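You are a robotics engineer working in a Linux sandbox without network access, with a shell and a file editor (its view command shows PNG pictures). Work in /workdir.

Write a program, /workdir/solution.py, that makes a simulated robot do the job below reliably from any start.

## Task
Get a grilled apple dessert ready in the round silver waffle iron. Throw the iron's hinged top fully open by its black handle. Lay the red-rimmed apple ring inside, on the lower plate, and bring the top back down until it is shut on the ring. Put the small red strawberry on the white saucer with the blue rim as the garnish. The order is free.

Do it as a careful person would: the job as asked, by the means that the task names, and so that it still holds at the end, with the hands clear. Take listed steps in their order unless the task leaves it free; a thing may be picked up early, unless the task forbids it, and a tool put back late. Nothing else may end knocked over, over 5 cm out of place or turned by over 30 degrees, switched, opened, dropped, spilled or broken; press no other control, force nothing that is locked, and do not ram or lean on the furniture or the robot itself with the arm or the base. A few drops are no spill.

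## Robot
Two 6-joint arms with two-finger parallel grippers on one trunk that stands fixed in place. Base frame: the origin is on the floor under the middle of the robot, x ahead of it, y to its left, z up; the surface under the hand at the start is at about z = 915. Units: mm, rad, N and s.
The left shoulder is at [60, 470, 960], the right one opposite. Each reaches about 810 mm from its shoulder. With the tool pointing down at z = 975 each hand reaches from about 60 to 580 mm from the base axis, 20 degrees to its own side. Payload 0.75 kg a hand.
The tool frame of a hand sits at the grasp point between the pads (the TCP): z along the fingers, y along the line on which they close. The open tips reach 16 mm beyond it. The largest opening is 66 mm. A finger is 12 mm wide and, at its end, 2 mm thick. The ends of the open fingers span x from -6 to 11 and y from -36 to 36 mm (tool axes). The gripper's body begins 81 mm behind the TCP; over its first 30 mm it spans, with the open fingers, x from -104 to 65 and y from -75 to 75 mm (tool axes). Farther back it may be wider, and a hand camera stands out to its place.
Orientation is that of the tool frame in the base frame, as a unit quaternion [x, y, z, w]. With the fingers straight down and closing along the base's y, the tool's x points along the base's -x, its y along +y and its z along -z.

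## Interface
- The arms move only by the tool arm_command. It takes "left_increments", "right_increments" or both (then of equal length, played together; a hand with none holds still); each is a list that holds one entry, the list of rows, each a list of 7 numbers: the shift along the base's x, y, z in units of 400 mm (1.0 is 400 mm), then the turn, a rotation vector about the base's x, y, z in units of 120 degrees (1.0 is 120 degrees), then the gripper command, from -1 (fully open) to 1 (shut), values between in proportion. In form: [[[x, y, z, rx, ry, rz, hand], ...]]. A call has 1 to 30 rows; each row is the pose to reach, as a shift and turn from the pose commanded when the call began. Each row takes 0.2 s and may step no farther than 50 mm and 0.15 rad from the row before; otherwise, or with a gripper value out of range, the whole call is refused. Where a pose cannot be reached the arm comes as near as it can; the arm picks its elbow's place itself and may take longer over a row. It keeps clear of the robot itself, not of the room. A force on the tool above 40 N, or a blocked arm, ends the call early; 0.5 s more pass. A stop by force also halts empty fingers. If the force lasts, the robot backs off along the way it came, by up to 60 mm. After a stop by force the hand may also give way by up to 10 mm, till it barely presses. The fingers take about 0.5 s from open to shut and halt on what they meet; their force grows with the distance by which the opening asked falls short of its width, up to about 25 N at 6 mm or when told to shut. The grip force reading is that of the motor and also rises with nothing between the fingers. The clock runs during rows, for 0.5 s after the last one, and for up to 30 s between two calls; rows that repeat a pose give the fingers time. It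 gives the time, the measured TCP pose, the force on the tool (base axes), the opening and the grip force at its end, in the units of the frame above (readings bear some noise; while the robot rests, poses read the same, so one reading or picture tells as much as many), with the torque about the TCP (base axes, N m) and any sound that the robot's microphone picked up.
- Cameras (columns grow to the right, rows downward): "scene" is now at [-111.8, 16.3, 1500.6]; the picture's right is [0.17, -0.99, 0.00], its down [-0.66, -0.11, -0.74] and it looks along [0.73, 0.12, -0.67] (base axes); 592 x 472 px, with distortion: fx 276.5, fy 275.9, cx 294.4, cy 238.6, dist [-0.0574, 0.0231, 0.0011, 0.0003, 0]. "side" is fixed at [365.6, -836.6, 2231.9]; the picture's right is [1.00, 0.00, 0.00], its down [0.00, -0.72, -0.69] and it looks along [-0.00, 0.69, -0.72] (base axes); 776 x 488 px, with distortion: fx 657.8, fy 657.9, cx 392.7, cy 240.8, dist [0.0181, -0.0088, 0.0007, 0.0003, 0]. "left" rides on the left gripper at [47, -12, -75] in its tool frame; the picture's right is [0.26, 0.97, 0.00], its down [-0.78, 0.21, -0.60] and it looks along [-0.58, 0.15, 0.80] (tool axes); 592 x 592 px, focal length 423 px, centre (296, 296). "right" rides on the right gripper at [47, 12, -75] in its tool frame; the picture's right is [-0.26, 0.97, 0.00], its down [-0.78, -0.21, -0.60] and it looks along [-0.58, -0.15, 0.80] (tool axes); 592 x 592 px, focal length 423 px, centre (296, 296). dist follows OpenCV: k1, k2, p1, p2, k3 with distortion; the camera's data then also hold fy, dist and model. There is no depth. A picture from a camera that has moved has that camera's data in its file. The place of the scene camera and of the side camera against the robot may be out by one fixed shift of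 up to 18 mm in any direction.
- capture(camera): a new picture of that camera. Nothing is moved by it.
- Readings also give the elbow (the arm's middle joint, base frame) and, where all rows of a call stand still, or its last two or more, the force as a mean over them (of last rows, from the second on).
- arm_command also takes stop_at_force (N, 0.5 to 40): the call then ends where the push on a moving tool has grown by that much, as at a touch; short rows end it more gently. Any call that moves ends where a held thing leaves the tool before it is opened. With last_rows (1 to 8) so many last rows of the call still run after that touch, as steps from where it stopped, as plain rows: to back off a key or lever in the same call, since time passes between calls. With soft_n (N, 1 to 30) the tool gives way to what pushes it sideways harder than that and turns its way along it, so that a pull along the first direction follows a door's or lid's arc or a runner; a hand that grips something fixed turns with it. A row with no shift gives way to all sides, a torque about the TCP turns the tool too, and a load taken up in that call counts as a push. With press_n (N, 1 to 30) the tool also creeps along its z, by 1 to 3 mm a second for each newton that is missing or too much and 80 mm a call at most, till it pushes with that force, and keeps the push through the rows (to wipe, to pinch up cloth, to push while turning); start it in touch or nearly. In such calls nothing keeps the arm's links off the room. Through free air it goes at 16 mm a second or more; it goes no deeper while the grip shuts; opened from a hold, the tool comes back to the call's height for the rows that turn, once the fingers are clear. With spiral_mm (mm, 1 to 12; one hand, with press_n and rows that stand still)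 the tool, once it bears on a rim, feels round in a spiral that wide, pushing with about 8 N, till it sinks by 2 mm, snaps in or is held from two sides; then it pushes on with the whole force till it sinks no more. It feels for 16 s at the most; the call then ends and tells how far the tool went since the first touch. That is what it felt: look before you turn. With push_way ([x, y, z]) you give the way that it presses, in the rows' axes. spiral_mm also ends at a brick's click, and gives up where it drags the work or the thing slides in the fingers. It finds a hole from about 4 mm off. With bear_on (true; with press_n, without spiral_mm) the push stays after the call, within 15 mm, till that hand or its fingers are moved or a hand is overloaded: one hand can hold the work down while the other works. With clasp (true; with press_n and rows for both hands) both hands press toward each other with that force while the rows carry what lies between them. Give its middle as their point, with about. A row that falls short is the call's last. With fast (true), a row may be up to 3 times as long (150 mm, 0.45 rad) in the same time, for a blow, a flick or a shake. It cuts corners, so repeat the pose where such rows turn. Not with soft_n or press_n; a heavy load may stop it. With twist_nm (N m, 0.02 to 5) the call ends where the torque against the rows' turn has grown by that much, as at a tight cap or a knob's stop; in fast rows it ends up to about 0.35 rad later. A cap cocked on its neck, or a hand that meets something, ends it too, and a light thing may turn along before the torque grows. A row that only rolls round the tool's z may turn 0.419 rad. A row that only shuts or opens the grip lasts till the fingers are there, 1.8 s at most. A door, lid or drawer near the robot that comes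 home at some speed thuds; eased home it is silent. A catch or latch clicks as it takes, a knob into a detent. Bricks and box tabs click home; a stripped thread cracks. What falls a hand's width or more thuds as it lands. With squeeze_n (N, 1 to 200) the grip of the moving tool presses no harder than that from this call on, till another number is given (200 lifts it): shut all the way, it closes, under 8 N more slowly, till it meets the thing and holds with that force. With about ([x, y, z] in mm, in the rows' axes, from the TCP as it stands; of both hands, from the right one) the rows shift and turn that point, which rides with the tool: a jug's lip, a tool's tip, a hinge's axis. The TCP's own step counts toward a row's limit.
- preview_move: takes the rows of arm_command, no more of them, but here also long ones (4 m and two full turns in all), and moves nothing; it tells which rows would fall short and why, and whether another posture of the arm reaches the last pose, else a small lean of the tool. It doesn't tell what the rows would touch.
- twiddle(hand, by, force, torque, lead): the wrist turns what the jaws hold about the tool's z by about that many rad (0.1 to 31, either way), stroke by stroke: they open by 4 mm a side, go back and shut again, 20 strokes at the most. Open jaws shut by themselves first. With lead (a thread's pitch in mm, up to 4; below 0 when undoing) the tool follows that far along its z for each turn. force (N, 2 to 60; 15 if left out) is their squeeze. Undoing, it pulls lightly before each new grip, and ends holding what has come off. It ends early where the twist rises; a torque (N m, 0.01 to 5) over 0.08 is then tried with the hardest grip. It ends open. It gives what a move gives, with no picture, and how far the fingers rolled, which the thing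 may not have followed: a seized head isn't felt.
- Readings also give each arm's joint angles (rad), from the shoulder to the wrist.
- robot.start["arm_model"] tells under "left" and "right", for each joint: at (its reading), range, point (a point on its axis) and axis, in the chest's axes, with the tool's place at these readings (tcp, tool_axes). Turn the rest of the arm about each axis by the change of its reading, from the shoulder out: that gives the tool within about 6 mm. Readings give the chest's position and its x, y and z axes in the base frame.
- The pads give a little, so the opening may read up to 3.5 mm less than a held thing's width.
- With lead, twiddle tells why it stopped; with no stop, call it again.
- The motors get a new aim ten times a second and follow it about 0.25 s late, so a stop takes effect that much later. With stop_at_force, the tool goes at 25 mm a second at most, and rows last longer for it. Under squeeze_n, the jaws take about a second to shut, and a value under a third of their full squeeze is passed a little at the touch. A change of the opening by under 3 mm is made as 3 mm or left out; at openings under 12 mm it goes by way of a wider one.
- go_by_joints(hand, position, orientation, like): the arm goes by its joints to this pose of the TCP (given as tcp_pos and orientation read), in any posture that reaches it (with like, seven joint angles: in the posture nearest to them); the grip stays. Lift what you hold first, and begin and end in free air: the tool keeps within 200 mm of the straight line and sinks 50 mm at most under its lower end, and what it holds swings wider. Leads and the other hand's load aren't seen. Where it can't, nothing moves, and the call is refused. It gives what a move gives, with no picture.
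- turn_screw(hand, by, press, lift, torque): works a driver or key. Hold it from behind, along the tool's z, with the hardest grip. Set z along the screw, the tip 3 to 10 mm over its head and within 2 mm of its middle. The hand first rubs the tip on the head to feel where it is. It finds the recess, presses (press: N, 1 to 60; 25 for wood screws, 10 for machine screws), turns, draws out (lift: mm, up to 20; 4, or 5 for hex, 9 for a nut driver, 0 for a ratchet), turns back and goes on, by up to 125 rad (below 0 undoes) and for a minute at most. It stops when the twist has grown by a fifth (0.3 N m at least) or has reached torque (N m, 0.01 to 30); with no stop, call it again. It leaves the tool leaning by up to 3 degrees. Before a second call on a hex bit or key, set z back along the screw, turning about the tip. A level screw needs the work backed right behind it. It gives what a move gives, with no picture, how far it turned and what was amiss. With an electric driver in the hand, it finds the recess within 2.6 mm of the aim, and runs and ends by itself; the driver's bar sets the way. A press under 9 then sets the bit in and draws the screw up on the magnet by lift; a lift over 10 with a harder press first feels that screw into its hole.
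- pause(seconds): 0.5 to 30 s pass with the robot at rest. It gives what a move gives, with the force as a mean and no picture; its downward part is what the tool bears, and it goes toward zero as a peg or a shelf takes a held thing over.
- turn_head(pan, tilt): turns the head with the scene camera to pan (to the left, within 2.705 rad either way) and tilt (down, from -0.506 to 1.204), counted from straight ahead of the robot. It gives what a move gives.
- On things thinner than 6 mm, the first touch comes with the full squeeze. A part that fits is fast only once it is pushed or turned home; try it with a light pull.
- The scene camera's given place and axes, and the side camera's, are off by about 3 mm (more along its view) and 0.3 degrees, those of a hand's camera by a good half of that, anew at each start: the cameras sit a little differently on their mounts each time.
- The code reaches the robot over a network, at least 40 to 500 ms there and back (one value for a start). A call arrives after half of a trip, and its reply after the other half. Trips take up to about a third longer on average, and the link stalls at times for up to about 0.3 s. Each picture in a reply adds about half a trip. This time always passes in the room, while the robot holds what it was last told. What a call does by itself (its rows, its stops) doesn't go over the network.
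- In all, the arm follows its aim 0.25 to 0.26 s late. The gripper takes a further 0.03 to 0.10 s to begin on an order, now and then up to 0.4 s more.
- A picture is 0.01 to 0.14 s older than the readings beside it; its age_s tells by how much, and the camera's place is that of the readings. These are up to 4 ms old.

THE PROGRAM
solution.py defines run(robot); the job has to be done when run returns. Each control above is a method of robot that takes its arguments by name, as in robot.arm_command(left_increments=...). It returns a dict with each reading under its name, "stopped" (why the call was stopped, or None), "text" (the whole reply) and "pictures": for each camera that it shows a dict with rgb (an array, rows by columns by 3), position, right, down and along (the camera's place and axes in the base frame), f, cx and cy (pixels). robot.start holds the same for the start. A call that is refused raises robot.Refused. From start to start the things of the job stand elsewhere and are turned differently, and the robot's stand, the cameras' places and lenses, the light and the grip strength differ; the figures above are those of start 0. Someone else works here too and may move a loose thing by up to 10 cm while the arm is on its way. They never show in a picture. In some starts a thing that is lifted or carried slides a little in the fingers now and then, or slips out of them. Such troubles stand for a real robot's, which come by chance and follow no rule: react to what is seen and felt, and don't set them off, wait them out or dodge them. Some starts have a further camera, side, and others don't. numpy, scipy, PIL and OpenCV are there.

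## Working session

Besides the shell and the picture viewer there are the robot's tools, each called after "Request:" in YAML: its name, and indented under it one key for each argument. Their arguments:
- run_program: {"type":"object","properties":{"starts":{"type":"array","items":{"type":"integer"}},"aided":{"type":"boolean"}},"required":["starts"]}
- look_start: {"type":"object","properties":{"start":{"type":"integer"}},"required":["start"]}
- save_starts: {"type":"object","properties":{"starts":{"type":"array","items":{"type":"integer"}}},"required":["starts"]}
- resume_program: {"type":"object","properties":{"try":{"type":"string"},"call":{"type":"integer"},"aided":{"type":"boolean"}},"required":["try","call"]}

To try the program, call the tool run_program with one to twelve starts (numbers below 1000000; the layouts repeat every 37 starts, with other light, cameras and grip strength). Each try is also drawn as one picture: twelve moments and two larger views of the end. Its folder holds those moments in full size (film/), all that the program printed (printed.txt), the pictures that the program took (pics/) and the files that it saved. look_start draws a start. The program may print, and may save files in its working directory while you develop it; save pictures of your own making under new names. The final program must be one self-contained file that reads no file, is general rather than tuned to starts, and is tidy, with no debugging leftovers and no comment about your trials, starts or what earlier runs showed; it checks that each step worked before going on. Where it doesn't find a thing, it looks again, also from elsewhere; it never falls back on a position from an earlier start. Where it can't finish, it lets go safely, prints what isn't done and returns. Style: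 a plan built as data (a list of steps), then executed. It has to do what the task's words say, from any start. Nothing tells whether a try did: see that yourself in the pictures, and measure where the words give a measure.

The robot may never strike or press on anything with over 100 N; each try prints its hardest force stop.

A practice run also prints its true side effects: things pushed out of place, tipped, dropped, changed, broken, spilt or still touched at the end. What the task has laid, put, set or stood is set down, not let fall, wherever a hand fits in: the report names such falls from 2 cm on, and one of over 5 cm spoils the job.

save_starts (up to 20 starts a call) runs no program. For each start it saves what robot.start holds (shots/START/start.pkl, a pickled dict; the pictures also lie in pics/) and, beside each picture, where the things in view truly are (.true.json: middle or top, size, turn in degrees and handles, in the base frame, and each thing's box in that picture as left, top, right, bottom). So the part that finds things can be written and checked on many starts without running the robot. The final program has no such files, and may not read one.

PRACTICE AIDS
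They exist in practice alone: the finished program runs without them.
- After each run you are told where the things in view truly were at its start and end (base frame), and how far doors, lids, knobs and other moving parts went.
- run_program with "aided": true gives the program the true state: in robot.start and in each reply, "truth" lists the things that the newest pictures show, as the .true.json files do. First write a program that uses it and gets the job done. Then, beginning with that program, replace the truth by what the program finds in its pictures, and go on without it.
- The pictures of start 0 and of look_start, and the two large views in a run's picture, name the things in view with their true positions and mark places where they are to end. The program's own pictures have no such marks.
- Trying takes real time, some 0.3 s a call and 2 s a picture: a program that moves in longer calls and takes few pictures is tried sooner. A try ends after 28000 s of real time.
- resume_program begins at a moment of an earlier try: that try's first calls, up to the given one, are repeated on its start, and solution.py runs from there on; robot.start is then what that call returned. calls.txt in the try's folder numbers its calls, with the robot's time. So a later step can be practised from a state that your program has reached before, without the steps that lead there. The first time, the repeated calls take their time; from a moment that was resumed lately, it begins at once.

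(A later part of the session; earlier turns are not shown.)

View /workdir/runs/027_start141/film.png

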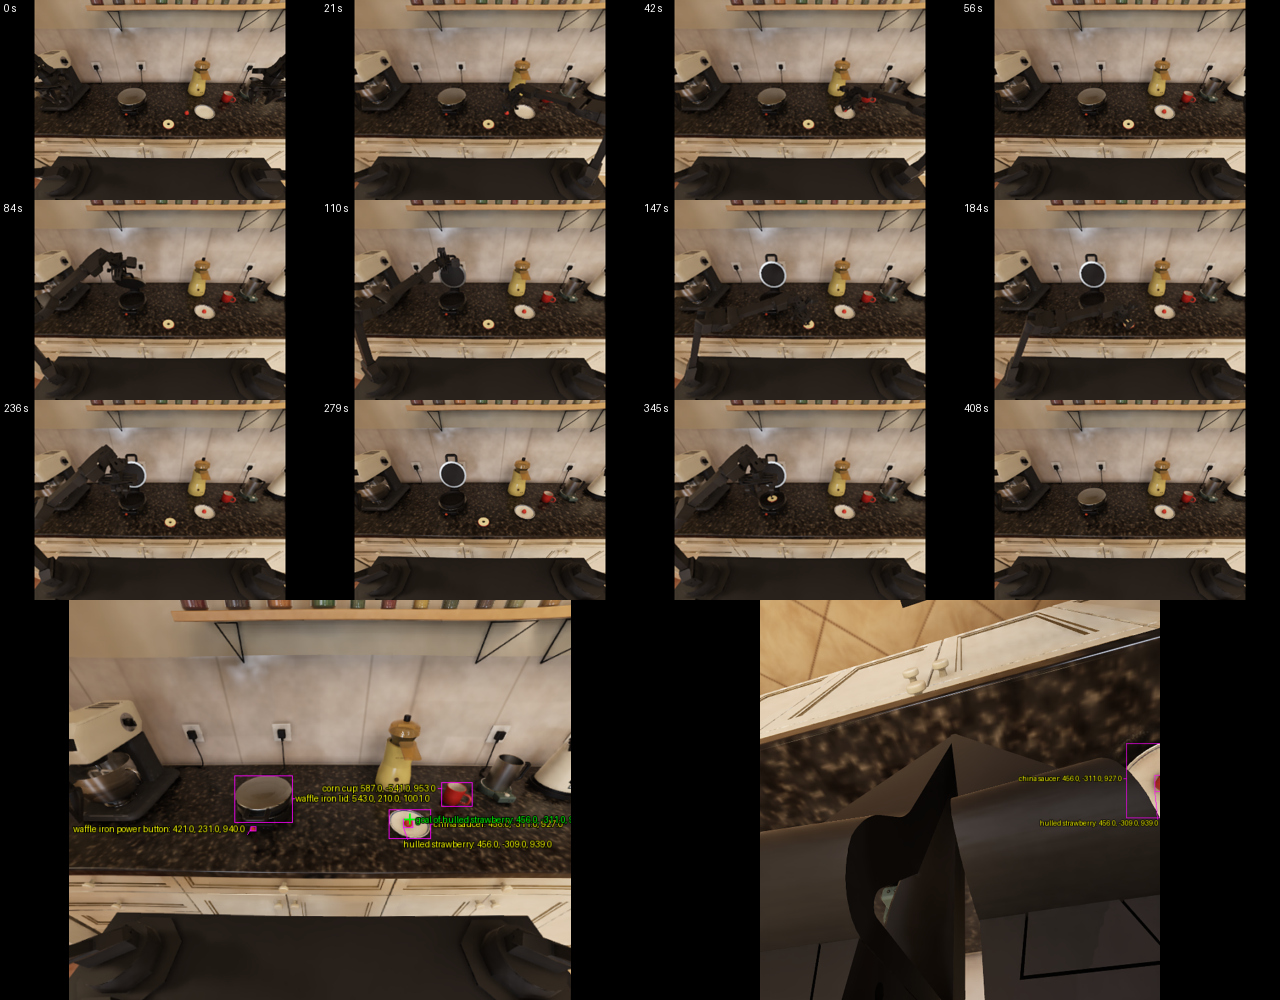

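```bash
cd /workdir/runs/027_start141; sed -n '56,165p' calls.txt | awk '{printf "%s:%s:%s ", $1,$2,substr($4,1,1)}'; echo; ls pics | grep png | tr '\n' ' '
```

```text
56:115.2:a 57:118.6:a 58:120.7:a 59:122.5:a 60:123.9:a 61:124.3:c 62:131.7:a 63:133.4:a 64:133.9:c 65:138.7:a 66:139.1:c 67:144.3:a 68:144.7:c 69:147.3:a 70:147.7:c 71:150.3:a 72:152.3:a 73:154.2:a 74:156.0:a 75:157.7:a 76:159.1:a 77:160.6:a 78:162.2:a 79:165.3:a 80:167.8:p 81:169.6:a 82:171.7:a 83:172.1:c 84:174.5:a 85:176.3:a 86:178.2:a 87:179.5:a 88:180.8:a 89:182.2:a 90:183.7:a 91:187.0:a 92:189.4:p 93:190.9:a 94:192.8:a 95:193.2:c 96:195.3:a 97:197.2:a 98:198.9:a 99:200.5:a 100:202.1:a 101:203.4:a 102:204.8:a 103:207.9:a 104:210.3:p 105:212.1:a 106:213.8:a 107:215.1:a 108:216.5:a 109:223.1:a 110:225.7:a 111:227.4:a 112:230.2:a 113:231.9:a 114:235.9:a 115:237.8:a 116:238.2:c 117:243.2:a 118:243.6:c 119:245.6:a 120:249.7:a 121:250.1:c 122:252.8:a 123:253.2:c 124:255.4:a 125:261.9:a 126:263.8:a 127:265.9:a 128:270.1:a 129:272.0:a 130:273.9:a 131:278.8:a 132:279.3:c 133:284.3:a 134:284.7:c 135:287.4:a 136:287.8:c 137:290.4:a 138:292.6:a 139:294.3:a 140:295.6:a 141:298.8:a 142:301.2:p 143:302.9:a 144:305.0:a 145:305.6:c 146:308.2:a 147:310.1:a 148:311.8:a 149:314.7:a 150:317.1:p 151:318.9:a 152:320.4:a 153:323.1:a 154:325.6:a 155:327.5:a 156:331.7:a 157:332.1:c 158:334.9:a 159:336.9:a 160:338.4:a 161:341.1:a 162:342.7:a 163:345.4:a 164:345.9:c 165:348.6:a 
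000_left.png 000_right.png 000_scene.png 000_side.png 003_scene.png 004_left.png 005_right.png 006_scene.png 008_right.png 011_right.png 029_right.png 039_scene.png 040_scene.png 042_left.png 045_left.png 064_left.png 078_left.png 082_left.png 085_scene.png 087_left.png 090_left.png 105_left.png 119_left.png 144_left.png 146_scene.png 149_right.png 151_right.png 162_scene.png 164_left.png 166_left.png 176_left.png 190_left.png 198_left.png 200_left.png 204_left.png 218_left.png 220_scene.png 
```

Request:
run_program:
  starts: [100047,200022,300034,400009,500021,600033,700008,800020,900032,50032,150044,250019]

```text
start 100047: the program ran to its end; ended at 232 s after 113 calls; force stops 0; side effects: none; picture: runs/028_start100047/film.png
truly, at the start (base frame, mm): waffle iron lid middle [543.0, 310.0, 1001.0], turned to -0.0 degrees (shut 0.0, open 100.0); apple ring middle [339.0, 32.0, 919.0], turned 71.0 degrees; hulled strawberry middle [475.0, -130.0, 930.0], turned 4.0 degrees; china saucer middle [441.0, -272.0, 927.0], turned 2.0 degrees; waffle iron power button middle [421.0, 332.0, 940.0], slid to -0.0 (shut 0.0, open 3.0); corn cup middle [587.0, -441.0, 953.0], turned -140.0 degrees; waffle iron middle [553.0, 310.0, 957.0], turned -90.0 degrees; frother start button middle [606.0, -660.0, 946.0], slid to -0.0 (shut 0.0, open 3.0); spice drawer middle [490.0, -525.0, 777.0], slid to 0.0 (shut 0.0, open 384.0)
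truly, at the end (base frame, mm): waffle iron lid middle [543.0, 310.0, 1001.0], turned to -0.0 degrees (shut 0.0, open 100.0); apple ring middle [555.0, 311.0, 970.0], turned 106.0 degrees; hulled strawberry middle [442.0, -270.0, 939.0], turned -7.0 degrees; china saucer middle [441.0, -272.0, 927.0], turned 2.0 degrees; waffle iron power button middle [421.0, 332.0, 940.0], slid to -0.0 (shut 0.0, open 3.0)
truly, parts that move: waffle iron lid turns from 0 (shut) to 100 (open) degrees: -0 at the start, -0 to 100 on the way, -0 at the end; waffle iron power button slides from 0 (shut) to 3 (open) mm: -0 at the start, -0 to -0 on the way, -0 at the end; frother start button slides from 0 (shut) to 3 (open) mm: -0 at the start, -0 to -0 on the way, -0 at the end; spice drawer slides from 0 (shut) to 384 (open) mm: 0 at the start, 0 to 0 on the way, 0 at the end; popper power button slides from 0 (shut) to 3 (open) mm: -0 at the start, -0 to -0 on the way, -0 at the end; popper hood turns from 0 (shut) to 110 (open) degrees: -0 at the start, -0 to -0 on the way, -0 at the end; candle drawer slides from 0 (shut) to 384 (open) mm: 0 at the start, 0 to 0 on the way, 0 at the end
The dessert is ready.

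start 200022: the program ran to its end; ended at 249 s after 121 calls; force stops 0; side effects: none; picture: runs/028_start200022/film.png
truly, at the start (base frame, mm): waffle iron lid middle [543.0, 510.0, 1001.0], turned to -0.0 degrees (shut 0.0, open 100.0); apple ring middle [453.0, 296.0, 919.0], turned -15.0 degrees; hulled strawberry middle [341.0, 114.0, 930.0], turned -30.0 degrees; china saucer middle [342.0, -52.0, 927.0], turned 136.0 degrees; waffle iron power button middle [421.0, 532.0, 940.0], slid to -0.0 (shut 0.0, open 3.0); waffle iron middle [553.0, 510.0, 957.0], turned -90.0 degrees; frother start button middle [606.0, -460.0, 946.0], slid to -0.0 (shut 0.0, open 3.0); frother jug middle [680.0, -485.0, 1005.0], turned -90.0 degrees; candle drawer middle [490.0, 425.0, 777.0], slid to 0.0 (shut 0.0, open 384.0); milk frother middle [666.0, -460.0, 929.0], turned -90.0 degrees; corn cup middle [587.0, -241.0, 953.0], turned -140.0 degrees; spice drawer middle [490.0, -325.0, 777.0], slid to 0.0 (shut 0.0, open 384.0)
truly, at the end (base frame, mm): waffle iron lid middle [543.0, 510.0, 1001.0], turned to -0.0 degrees (shut 0.0, open 100.0); apple ring middle [556.0, 511.0, 970.0], turned 23.0 degrees; hulled strawberry middle [343.0, -53.0, 939.0], turned -39.0 degrees; china saucer middle [342.0, -52.0, 927.0], turned 136.0 degrees; waffle iron power button middle [421.0, 532.0, 940.0], slid to -0.0 (shut 0.0, open 3.0); waffle iron middle [553.0, 510.0, 957.0], turned -90.0 degrees
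truly, parts that move: waffle iron lid turns from 0 (shut) to 100 (open) degrees: -0 at the start, -0 to 100 on the way, -0 at the end; waffle iron power button slides from 0 (shut) to 3 (open) mm: -0 at the start, -0 to -0 on the way, -0 at the end; frother start button slides from 0 (shut) to 3 (open) mm: -0 at the start, -0 to -0 on the way, -0 at the end; candle drawer slides from 0 (shut) to 384 (open) mm: 0 at the start, 0 to 0 on the way, 0 at the end; spice drawer slides from 0 (shut) to 384 (open) mm: 0 at the start, 0 to 0 on the way, 0 at the end; popper power button slides from 0 (shut) to 3 (open) mm: -0 at the start, -0 to -0 on the way, -0 at the end; popper hood turns from 0 (shut) to 110 (open) degrees: -0 at the start, -0 to -0 on the way, -0 at the end; kettle switch turns from 0 (shut) to 14 (open) degrees: 0 at the start, 0 to 0 on the way, 0 at the end
The dessert is ready.

start 300034: the program ran to its end; ended at 268 s after 126 calls; force stops 0; side effects: none; picture: runs/028_start300034/film.png
truly, at the start (base frame, mm): waffle iron lid middle [543.0, 310.0, 1001.0], turned to -0.0 degrees (shut 0.0, open 100.0); apple ring middle [322.0, 144.0, 919.0], turned 98.0 degrees; hulled strawberry middle [396.0, -15.0, 930.0], turned 112.0 degrees; china saucer middle [343.0, -324.0, 927.0], turned -87.0 degrees; waffle iron power button middle [421.0, 332.0, 940.0], slid to -0.0 (shut 0.0, open 3.0); corn cup middle [587.0, -441.0, 953.0], turned -140.0 degrees; waffle iron middle [553.0, 310.0, 957.0], turned -90.0 degrees; frother start button middle [606.0, -660.0, 946.0], slid to -0.0 (shut 0.0, open 3.0); spice drawer middle [490.0, -525.0, 777.0], slid to 0.0 (shut 0.0, open 384.0)
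truly, at the end (base frame, mm): waffle iron lid middle [543.0, 310.0, 1001.0], turned to -0.0 degrees (shut 0.0, open 100.0); apple ring middle [561.0, 309.0, 970.0], turned 144.0 degrees; hulled strawberry middle [337.0, -329.0, 937.0], turned 34.0 degrees; china saucer middle [343.0, -324.0, 927.0], turned -87.0 degrees; waffle iron power button middle [421.0, 332.0, 940.0], slid to -0.0 (shut 0.0, open 3.0)
truly, parts that move: waffle iron lid turns from 0 (shut) to 100 (open) degrees: -0 at the start, -0 to 100 on the way, -0 at the end; waffle iron power button slides from 0 (shut) to 3 (open) mm: -0 at the start, -0 to -0 on the way, -0 at the end; frother start button slides from 0 (shut) to 3 (open) mm: -0 at the start, -0 to -0 on the way, -0 at the end; spice drawer slides from 0 (shut) to 384 (open) mm: 0 at the start, 0 to 0 on the way, 0 at the end; popper power button slides from 0 (shut) to 3 (open) mm: -0 at the start, -0 to -0 on the way, -0 at the end; popper hood turns from 0 (shut) to 110 (open) degrees: -0 at the start, -0 to -0 on the way, -0 at the end; candle drawer slides from 0 (shut) to 384 (open) mm: 0 at the start, 0 to 0 on the way, 0 at the end
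To put the strawberry on the saucer: the right arm was stopped: stopped in row 7 (right hand): the held thing left the tool; the commanded pose is now the measured one
While getting clear: the strawberry isn't in the fingers
The dessert is ready.

start 400009: the program ran to its end; ended at 305 s after 172 calls; force stops 0; side effects: none; picture: runs/028_start400009/film.png
truly, at the start (base frame, mm): waffle iron lid middle [543.0, 310.0, 1001.0], turned to -0.0 degrees (shut 0.0, open 100.0); apple ring middle [465.0, 7.0, 919.0], turned -148.0 degrees; hulled strawberry middle [332.0, -34.0, 930.0], turned -141.0 degrees; china saucer middle [460.0, -204.0, 927.0], turned -89.0 degrees; waffle iron power button middle [421.0, 332.0, 940.0], slid to -0.0 (shut 0.0, open 3.0); corn cup middle [587.0, -441.0, 953.0], turned -140.0 degrees; waffle iron middle [553.0, 310.0, 957.0], turned -90.0 degrees; frother start button middle [606.0, -660.0, 946.0], slid to -0.0 (shut 0.0, open 3.0); spice drawer middle [490.0, -525.0, 777.0], slid to 0.0 (shut 0.0, open 384.0)
truly, at the end (base frame, mm): waffle iron lid middle [543.0, 310.0, 1001.0], turned to -0.0 degrees (shut 0.0, open 100.0); apple ring middle [555.0, 314.0, 970.0], turned -139.0 degrees; hulled strawberry middle [459.0, -204.0, 939.0], turned -166.0 degrees; china saucer middle [460.0, -204.0, 927.0], turned -89.0 degrees; waffle iron power button middle [421.0, 332.0, 940.0], slid to -0.0 (shut 0.0, open 3.0)
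truly, parts that move: waffle iron lid turns from 0 (shut) to 100 (open) degrees: -0 at the start, -0 to 100 on the way, -0 at the end; waffle iron power button slides from 0 (shut) to 3 (open) mm: -0 at the start, -0 to -0 on the way, -0 at the end; frother start button slides from 0 (shut) to 3 (open) mm: -0 at the start, -0 to -0 on the way, -0 at the end; spice drawer slides from 0 (shut) to 384 (open) mm: 0 at the start, 0 to 0 on the way, 0 at the end; popper power button slides from 0 (shut) to 3 (open) mm: -0 at the start, -0 to -0 on the way, -0 at the end; popper hood turns from 0 (shut) to 110 (open) degrees: -0 at the start, -0 to -0 on the way, -0 at the end; candle drawer slides from 0 (shut) to 384 (open) mm: 0 at the start, 0 to 0 on the way, 0 at the end
The dessert is ready.

start 500021: the program ran to its end; ended at 207 s after 108 calls; force stops 0; side effects: none; picture: runs/028_start500021/film.png
truly, at the start (base frame, mm): waffle iron lid middle [543.0, 610.0, 1001.0], turned to -0.0 degrees (shut 0.0, open 100.0); apple ring middle [474.0, 285.0, 919.0], turned 92.0 degrees; hulled strawberry middle [283.0, 144.0, 930.0], turned -104.0 degrees; china saucer middle [460.0, 86.0, 927.0], turned -69.0 degrees; waffle iron middle [553.0, 610.0, 957.0], turned -90.0 degrees; frother start button middle [606.0, -360.0, 946.0], slid to -0.0 (shut 0.0, open 3.0); frother jug middle [680.0, -385.0, 1005.0], turned -90.0 degrees; candle drawer middle [490.0, 525.0, 777.0], slid to 0.0 (shut 0.0, open 384.0); kettle switch middle [603.0, -697.0, 953.0], turned to 0.0 degrees (shut 0.0, open 14.0); milk frother middle [666.0, -360.0, 929.0], turned -90.0 degrees
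truly, at the end (base frame, mm): waffle iron lid middle [544.0, 610.0, 1001.0], turned to -0.0 degrees (shut 0.0, open 100.0); apple ring middle [553.0, 610.0, 970.0], turned 141.0 degrees; hulled strawberry middle [462.0, 84.0, 939.0], turned -92.0 degrees; china saucer middle [460.0, 86.0, 927.0], turned -69.0 degrees; waffle iron power button middle [421.0, 632.0, 940.0], slid to -0.0 (shut 0.0, open 3.0); waffle iron middle [553.0, 610.0, 957.0], turned -90.0 degrees
truly, parts that move: waffle iron lid turns from 0 (shut) to 100 (open) degrees: -0 at the start, -0 to 100 on the way, -0 at the end; frother start button slides from 0 (shut) to 3 (open) mm: -0 at the start, -0 to -0 on the way, -0 at the end; candle drawer slides from 0 (shut) to 384 (open) mm: 0 at the start, 0 to 0 on the way, 0 at the end; kettle switch turns from 0 (shut) to 14 (open) degrees: 0 at the start, 0 to 0 on the way, 0 at the end; waffle iron power button slides from 0 (shut) to 3 (open) mm: -0 at the start, -0 to -0 on the way, -0 at the end; spice drawer slides from 0 (shut) to 384 (open) mm: 0 at the start, 0 to 0 on the way, 0 at the end; popper power button slides from 0 (shut) to 3 (open) mm: -0 at the start, -0 to -0 on the way, -0 at the end; popper hood turns from 0 (shut) to 110 (open) degrees: -0 at the start, -0 to -0 on the way, -0 at the end
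The dessert is ready.

start 600033: the program ran to its end; ended at 218 s after 110 calls; force stops 0; side effects: none; picture: runs/028_start600033/film.png
truly, at the start (base frame, mm): waffle iron lid middle [593.0, 360.0, 1001.0], turned to -0.0 degrees (shut 0.0, open 100.0); apple ring middle [391.0, 211.0, 919.0], turned -81.0 degrees; hulled strawberry middle [421.0, -53.0, 930.0], turned -133.0 degrees; china saucer middle [477.0, -266.0, 927.0], turned -8.0 degrees; waffle iron power button middle [471.0, 382.0, 940.0], slid to -0.0 (shut 0.0, open 3.0); waffle iron middle [603.0, 360.0, 957.0], turned -90.0 degrees; corn cup middle [637.0, -391.0, 953.0], turned -140.0 degrees; frother start button middle [656.0, -610.0, 946.0], slid to -0.0 (shut 0.0, open 3.0); spice drawer middle [540.0, -475.0, 777.0], slid to 0.0 (shut 0.0, open 384.0)
truly, at the end (base frame, mm): waffle iron lid middle [593.0, 360.0, 1001.0], turned to -0.0 degrees (shut 0.0, open 100.0); apple ring middle [604.0, 362.0, 970.0], turned -65.0 degrees; hulled strawberry middle [478.0, -265.0, 939.0], turned -155.0 degrees; china saucer middle [477.0, -266.0, 927.0], turned -8.0 degrees; waffle iron power button middle [471.0, 382.0, 940.0], slid to -0.0 (shut 0.0, open 3.0)
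truly, parts that move: waffle iron lid turns from 0 (shut) to 100 (open) degrees: -0 at the start, -0 to 100 on the way, -0 at the end; waffle iron power button slides from 0 (shut) to 3 (open) mm: -0 at the start, -0 to -0 on the way, -0 at the end; frother start button slides from 0 (shut) to 3 (open) mm: -0 at the start, -0 to -0 on the way, -0 at the end; spice drawer slides from 0 (shut) to 384 (open) mm: 0 at the start, 0 to 0 on the way, 0 at the end; popper power button slides from 0 (shut) to 3 (open) mm: -0 at the start, -0 to -0 on the way, -0 at the end; popper hood turns from 0 (shut) to 110 (open) degrees: -0 at the start, -0 to -0 on the way, -0 at the end; candle drawer slides from 0 (shut) to 384 (open) mm: 0 at the start, 0 to 0 on the way, 0 at the end
The dessert is ready.

start 700008: the program ran to its end; ended at 237 s after 105 calls; force stops 0; side effects: none; picture: runs/028_start700008/film.png
truly, at the start (base frame, mm): waffle iron lid middle [543.0, 210.0, 1001.0], turned to -0.0 degrees (shut 0.0, open 100.0); apple ring middle [416.0, -12.0, 919.0], turned -82.0 degrees; hulled strawberry middle [435.0, -158.0, 930.0], turned -154.0 degrees; china saucer middle [357.0, -331.0, 927.0], turned 5.0 degrees; waffle iron power button middle [421.0, 232.0, 940.0], slid to -0.0 (shut 0.0, open 3.0); corn cup middle [587.0, -541.0, 953.0], turned -140.0 degrees; waffle iron middle [553.0, 210.0, 957.0], turned -90.0 degrees; popper power button middle [654.0, -308.0, 984.0], slid to -0.0 (shut 0.0, open 3.0); stand mixer beater middle [570.0, 800.0, 1046.0], turned to 0.0 degrees (shut 0.0, open 180.0); mixer bowl middle [570.0, 782.0, 1031.0], turned -90.0 degrees
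truly, at the end (base frame, mm): waffle iron lid middle [543.0, 210.0, 1001.0], turned to -0.0 degrees (shut 0.0, open 100.0); apple ring middle [552.0, 212.0, 970.0], turned -48.0 degrees; hulled strawberry middle [358.0, -331.0, 939.0], turned -165.0 degrees; china saucer middle [357.0, -331.0, 927.0], turned 5.0 degrees; waffle iron power button middle [421.0, 232.0, 940.0], slid to -0.0 (shut 0.0, open 3.0); corn cup middle [587.0, -541.0, 953.0], turned -140.0 degrees
truly, parts that move: waffle iron lid turns from 0 (shut) to 100 (open) degrees: -0 at the start, -0 to 100 on the way, -0 at the end; waffle iron power button slides from 0 (shut) to 3 (open) mm: -0 at the start, -0 to -0 on the way, -0 at the end; popper power button slides from 0 (shut) to 3 (open) mm: -0 at the start, -0 to -0 on the way, -0 at the end; stand mixer beater turns from 0 (shut) to 180 (open) degrees: 0 at the start, 0 to 0 on the way, 0 at the end; popper hood turns from 0 (shut) to 110 (open) degrees: -0 at the start, -0 to -0 on the way, -0 at the end; candle drawer slides from 0 (shut) to 384 (open) mm: 0 at the start, 0 to 0 on the way, 0 at the end; spice drawer slides from 0 (shut) to 384 (open) mm: 0 at the start, 0 to 0 on the way, 0 at the end
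The dessert is ready.

start 800020: the program ran to its end; ended at 240 s after 116 calls; force stops 0; side effects: none; picture: runs/028_start800020/film.png
truly, at the start (base frame, mm): waffle iron lid middle [543.0, 260.0, 1001.0], turned to -0.0 degrees (shut 0.0, open 100.0); apple ring middle [420.0, 45.0, 919.0], turned 123.0 degrees; hulled strawberry middle [502.0, -151.0, 930.0], turned 93.0 degrees; china saucer middle [326.0, -213.0, 927.0], turned 4.0 degrees; waffle iron power button middle [421.0, 282.0, 940.0], slid to -0.0 (shut 0.0, open 3.0); corn cup middle [587.0, -491.0, 953.0], turned -140.0 degrees; waffle iron middle [553.0, 260.0, 957.0], turned -90.0 degrees; spice drawer middle [490.0, -575.0, 777.0], slid to 0.0 (shut 0.0, open 384.0); frother start button middle [606.0, -710.0, 946.0], slid to -0.0 (shut 0.0, open 3.0); popper power button middle [654.0, -258.0, 984.0], slid to -0.0 (shut 0.0, open 3.0)
truly, at the end (base frame, mm): waffle iron lid middle [543.0, 260.0, 1001.0], turned to -0.0 degrees (shut 0.0, open 100.0); apple ring middle [557.0, 260.0, 970.0], turned 140.0 degrees; hulled strawberry middle [330.0, -210.0, 939.0], turned 102.0 degrees; china saucer middle [326.0, -213.0, 927.0], turned 4.0 degrees; waffle iron power button middle [421.0, 282.0, 940.0], slid to -0.0 (shut 0.0, open 3.0); corn cup middle [587.0, -491.0, 953.0], turned -140.0 degrees
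truly, parts that move: waffle iron lid turns from 0 (shut) to 100 (open) degrees: -0 at the start, -0 to 100 on the way, -0 at the end; waffle iron power button slides from 0 (shut) to 3 (open) mm: -0 at the start, -0 to -0 on the way, -0 at the end; spice drawer slides from 0 (shut) to 384 (open) mm: 0 at the start, 0 to 0 on the way, 0 at the end; frother start button slides from 0 (shut) to 3 (open) mm: -0 at the start, -0 to -0 on the way, -0 at the end; popper power button slides from 0 (shut) to 3 (open) mm: -0 at the start, -0 to -0 on the way, -0 at the end; popper hood turns from 0 (shut) to 110 (open) degrees: -0 at the start, -0 to -0 on the way, -0 at the end; candle drawer slides from 0 (shut) to 384 (open) mm: 0 at the start, 0 to 0 on the way, 0 at the end
The dessert is ready.

start 900032: the program ran to its end; ended at 220 s after 103 calls; force stops 0; side effects: none; picture: runs/028_start900032/film.png
truly, at the start (base frame, mm): waffle iron lid middle [593.0, 360.0, 1001.0], turned to -0.0 degrees (shut 0.0, open 100.0); apple ring middle [491.0, 69.0, 919.0], turned 43.0 degrees; hulled strawberry middle [356.0, 90.0, 930.0], turned 44.0 degrees; china saucer middle [418.0, -288.0, 927.0], turned -80.0 degrees; waffle iron power button middle [471.0, 382.0, 940.0], slid to -0.0 (shut 0.0, open 3.0); waffle iron middle [603.0, 360.0, 957.0], turned -90.0 degrees; corn cup middle [637.0, -391.0, 953.0], turned -140.0 degrees; frother start button middle [656.0, -610.0, 946.0], slid to -0.0 (shut 0.0, open 3.0)
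truly, at the end (base frame, mm): waffle iron lid middle [592.0, 360.0, 1001.0], turned to -0.0 degrees (shut 0.0, open 100.0); apple ring middle [604.0, 358.0, 970.0], turned 81.0 degrees; hulled strawberry middle [414.0, -290.0, 939.0], turned 9.0 degrees; china saucer middle [418.0, -288.0, 927.0], turned -80.0 degrees; waffle iron power button middle [470.0, 384.0, 940.0], slid to -0.0 (shut 0.0, open 3.0)
truly, parts that move: waffle iron lid turns from 0 (shut) to 100 (open) degrees: -0 at the start, -0 to 100 on the way, -0 at the end; waffle iron power button slides from 0 (shut) to 3 (open) mm: -0 at the start, -0 to -0 on the way, -0 at the end; frother start button slides from 0 (shut) to 3 (open) mm: -0 at the start, -0 to -0 on the way, -0 at the end; popper power button slides from 0 (shut) to 3 (open) mm: -0 at the start, -0 to -0 on the way, -0 at the end; candle drawer slides from 0 (shut) to 384 (open) mm: 0 at the start, 0 to 0 on the way, 0 at the end; spice drawer slides from 0 (shut) to 384 (open) mm: 0 at the start, 0 to 0 on the way, 0 at the end; popper hood turns from 0 (shut) to 110 (open) degrees: -0 at the start, -0 to -0 on the way, -0 at the end
The dessert is ready.

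start 50032: the program ran to its end; ended at 214 s after 112 calls; force stops 0; side effects: none; picture: runs/028_start50032/film.png
truly, at the start (base frame, mm): waffle iron lid middle [543.0, 310.0, 1001.0], turned to -0.0 degrees (shut 0.0, open 100.0); apple ring middle [464.0, 117.0, 919.0], turned -2.0 degrees; hulled strawberry middle [324.0, -212.0, 930.0], turned 77.0 degrees; china saucer middle [498.0, -144.0, 927.0], turned -83.0 degrees; waffle iron power button middle [421.0, 332.0, 940.0], slid to -0.0 (shut 0.0, open 3.0); corn cup middle [587.0, -441.0, 953.0], turned -140.0 degrees; waffle iron middle [553.0, 310.0, 957.0], turned -90.0 degrees; frother start button middle [606.0, -660.0, 946.0], slid to -0.0 (shut 0.0, open 3.0); spice drawer middle [490.0, -525.0, 777.0], slid to 0.0 (shut 0.0, open 384.0)
truly, at the end (base frame, mm): waffle iron lid middle [543.0, 310.0, 1001.0], turned to -0.0 degrees (shut 0.0, open 100.0); apple ring middle [553.0, 313.0, 970.0], turned 7.0 degrees; hulled strawberry middle [499.0, -143.0, 939.0], turned 69.0 degrees; china saucer middle [498.0, -144.0, 927.0], turned -83.0 degrees; waffle iron power button middle [421.0, 332.0, 940.0], slid to -0.0 (shut 0.0, open 3.0)
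truly, parts that move: waffle iron lid turns from 0 (shut) to 100 (open) degrees: -0 at the start, -0 to 100 on the way, -0 at the end; waffle iron power button slides from 0 (shut) to 3 (open) mm: -0 at the start, -0 to -0 on the way, -0 at the end; frother start button slides from 0 (shut) to 3 (open) mm: -0 at the start, -0 to -0 on the way, -0 at the end; spice drawer slides from 0 (shut) to 384 (open) mm: 0 at the start, 0 to 0 on the way, 0 at the end; popper power button slides from 0 (shut) to 3 (open) mm: -0 at the start, -0 to -0 on the way, -0 at the end; popper hood turns from 0 (shut) to 110 (open) degrees: -0 at the start, -0 to -0 on the way, -0 at the end; candle drawer slides from 0 (shut) to 384 (open) mm: 0 at the start, 0 to 0 on the way, 0 at the end
The dessert is ready.

start 150044: the program ran to its end; ended at 228 s after 119 calls; force stops 0; side effects: none; picture: runs/028_start150044/film.png
truly, at the start (base frame, mm): waffle iron lid middle [543.0, 260.0, 1001.0], turned to -0.0 degrees (shut 0.0, open 100.0); apple ring middle [447.0, 89.0, 919.0], turned -150.0 degrees; hulled strawberry middle [492.0, -48.0, 930.0], turned -13.0 degrees; china saucer middle [437.0, -241.0, 927.0], turned -88.0 degrees; waffle iron power button middle [421.0, 282.0, 940.0], slid to -0.0 (shut 0.0, open 3.0); corn cup middle [587.0, -491.0, 953.0], turned -140.0 degrees; waffle iron middle [553.0, 260.0, 957.0], turned -90.0 degrees; spice drawer middle [490.0, -575.0, 777.0], slid to 0.0 (shut 0.0, open 384.0); frother start button middle [606.0, -710.0, 946.0], slid to -0.0 (shut 0.0, open 3.0); popper power button middle [654.0, -258.0, 984.0], slid to -0.0 (shut 0.0, open 3.0)
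truly, at the end (base frame, mm): waffle iron lid middle [543.0, 260.0, 1001.0], turned to -0.0 degrees (shut 0.0, open 100.0); apple ring middle [556.0, 261.0, 970.0], turned -118.0 degrees; hulled strawberry middle [438.0, -239.0, 939.0], turned -26.0 degrees; china saucer middle [437.0, -241.0, 927.0], turned -88.0 degrees; waffle iron power button middle [421.0, 282.0, 940.0], slid to -0.0 (shut 0.0, open 3.0); corn cup middle [587.0, -491.0, 953.0], turned -140.0 degrees
truly, parts that move: waffle iron lid turns from 0 (shut) to 100 (open) degrees: -0 at the start, -0 to 100 on the way, -0 at the end; waffle iron power button slides from 0 (shut) to 3 (open) mm: -0 at the start, -0 to -0 on the way, -0 at the end; spice drawer slides from 0 (shut) to 384 (open) mm: 0 at the start, 0 to 0 on the way, 0 at the end; frother start button slides from 0 (shut) to 3 (open) mm: -0 at the start, -0 to -0 on the way, -0 at the end; popper power button slides from 0 (shut) to 3 (open) mm: -0 at the start, -0 to -0 on the way, -0 at the end; popper hood turns from 0 (shut) to 110 (open) degrees: -0 at the start, -0 to -0 on the way, -0 at the end; candle drawer slides from 0 (shut) to 384 (open) mm: 0 at the start, 0 to 0 on the way, 0 at the end
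The dessert is ready.

start 250019: the program ran to its end; ended at 275 s after 126 calls; force stops 0; side effects: none; picture: runs/028_start250019/film.png
truly, at the start (base frame, mm): waffle iron lid middle [543.0, 260.0, 1001.0], turned to -0.0 degrees (shut 0.0, open 100.0); apple ring middle [439.0, -109.0, 919.0], turned 3.0 degrees; hulled strawberry middle [321.0, -184.0, 930.0], turned 156.0 degrees; china saucer middle [388.0, -381.0, 927.0], turned 42.0 degrees; waffle iron power button middle [421.0, 282.0, 940.0], slid to -0.0 (shut 0.0, open 3.0); corn cup middle [587.0, -491.0, 953.0], turned -140.0 degrees; waffle iron middle [553.0, 260.0, 957.0], turned -90.0 degrees; spice drawer middle [490.0, -575.0, 777.0], slid to 0.0 (shut 0.0, open 384.0); frother start button middle [606.0, -710.0, 946.0], slid to -0.0 (shut 0.0, open 3.0); popper power button middle [654.0, -258.0, 984.0], slid to -0.0 (shut 0.0, open 3.0)
truly, at the end (base frame, mm): waffle iron lid middle [543.0, 260.0, 1001.0], turned to -0.0 degrees (shut 0.0, open 100.0); apple ring middle [555.0, 261.0, 970.0], turned 30.0 degrees; hulled strawberry middle [391.0, -381.0, 939.0], turned 123.0 degrees; china saucer middle [388.0, -381.0, 927.0], turned 42.0 degrees; waffle iron power button middle [421.0, 282.0, 940.0], slid to -0.0 (shut 0.0, open 3.0); corn cup middle [587.0, -491.0, 953.0], turned -140.0 degrees
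truly, parts that move: waffle iron lid turns from 0 (shut) to 100 (open) degrees: -0 at the start, -0 to 100 on the way, -0 at the end; waffle iron power button slides from 0 (shut) to 3 (open) mm: -0 at the start, -0 to -0 on the way, -0 at the end; spice drawer slides from 0 (shut) to 384 (open) mm: 0 at the start, 0 to 0 on the way, 0 at the end; frother start button slides from 0 (shut) to 3 (open) mm: -0 at the start, -0 to -0 on the way, -0 at the end; popper power button slides from 0 (shut) to 3 (open) mm: -0 at the start, -0 to -0 on the way, -0 at the end; popper hood turns from 0 (shut) to 110 (open) degrees: -0 at the start, -0 to -0 on the way, -0 at the end; candle drawer slides from 0 (shut) to 384 (open) mm: 0 at the start, 0 to 0 on the way, 0 at the end
The dessert is ready.
```

```bash
cd /workdir; cmp solution.py dev/final_v3.py && echo same; wc solution.py; ls runs | tail -30
```

```text
same
 1288  7093 62004 solution.py
026_start128
026_start19
026_start50
026_start61
026_start64
026_start72
027_start135
027_start136
027_start137
027_start138
027_start139
027_start140
027_start141
027_start142
027_start143
027_start144
027_start145
027_start146
028_start100047
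028_start150044
028_start200022
028_start250019
028_start300034
028_start400009
028_start500021
028_start50032
028_start600033
028_start700008
028_start800020
028_start900032
```

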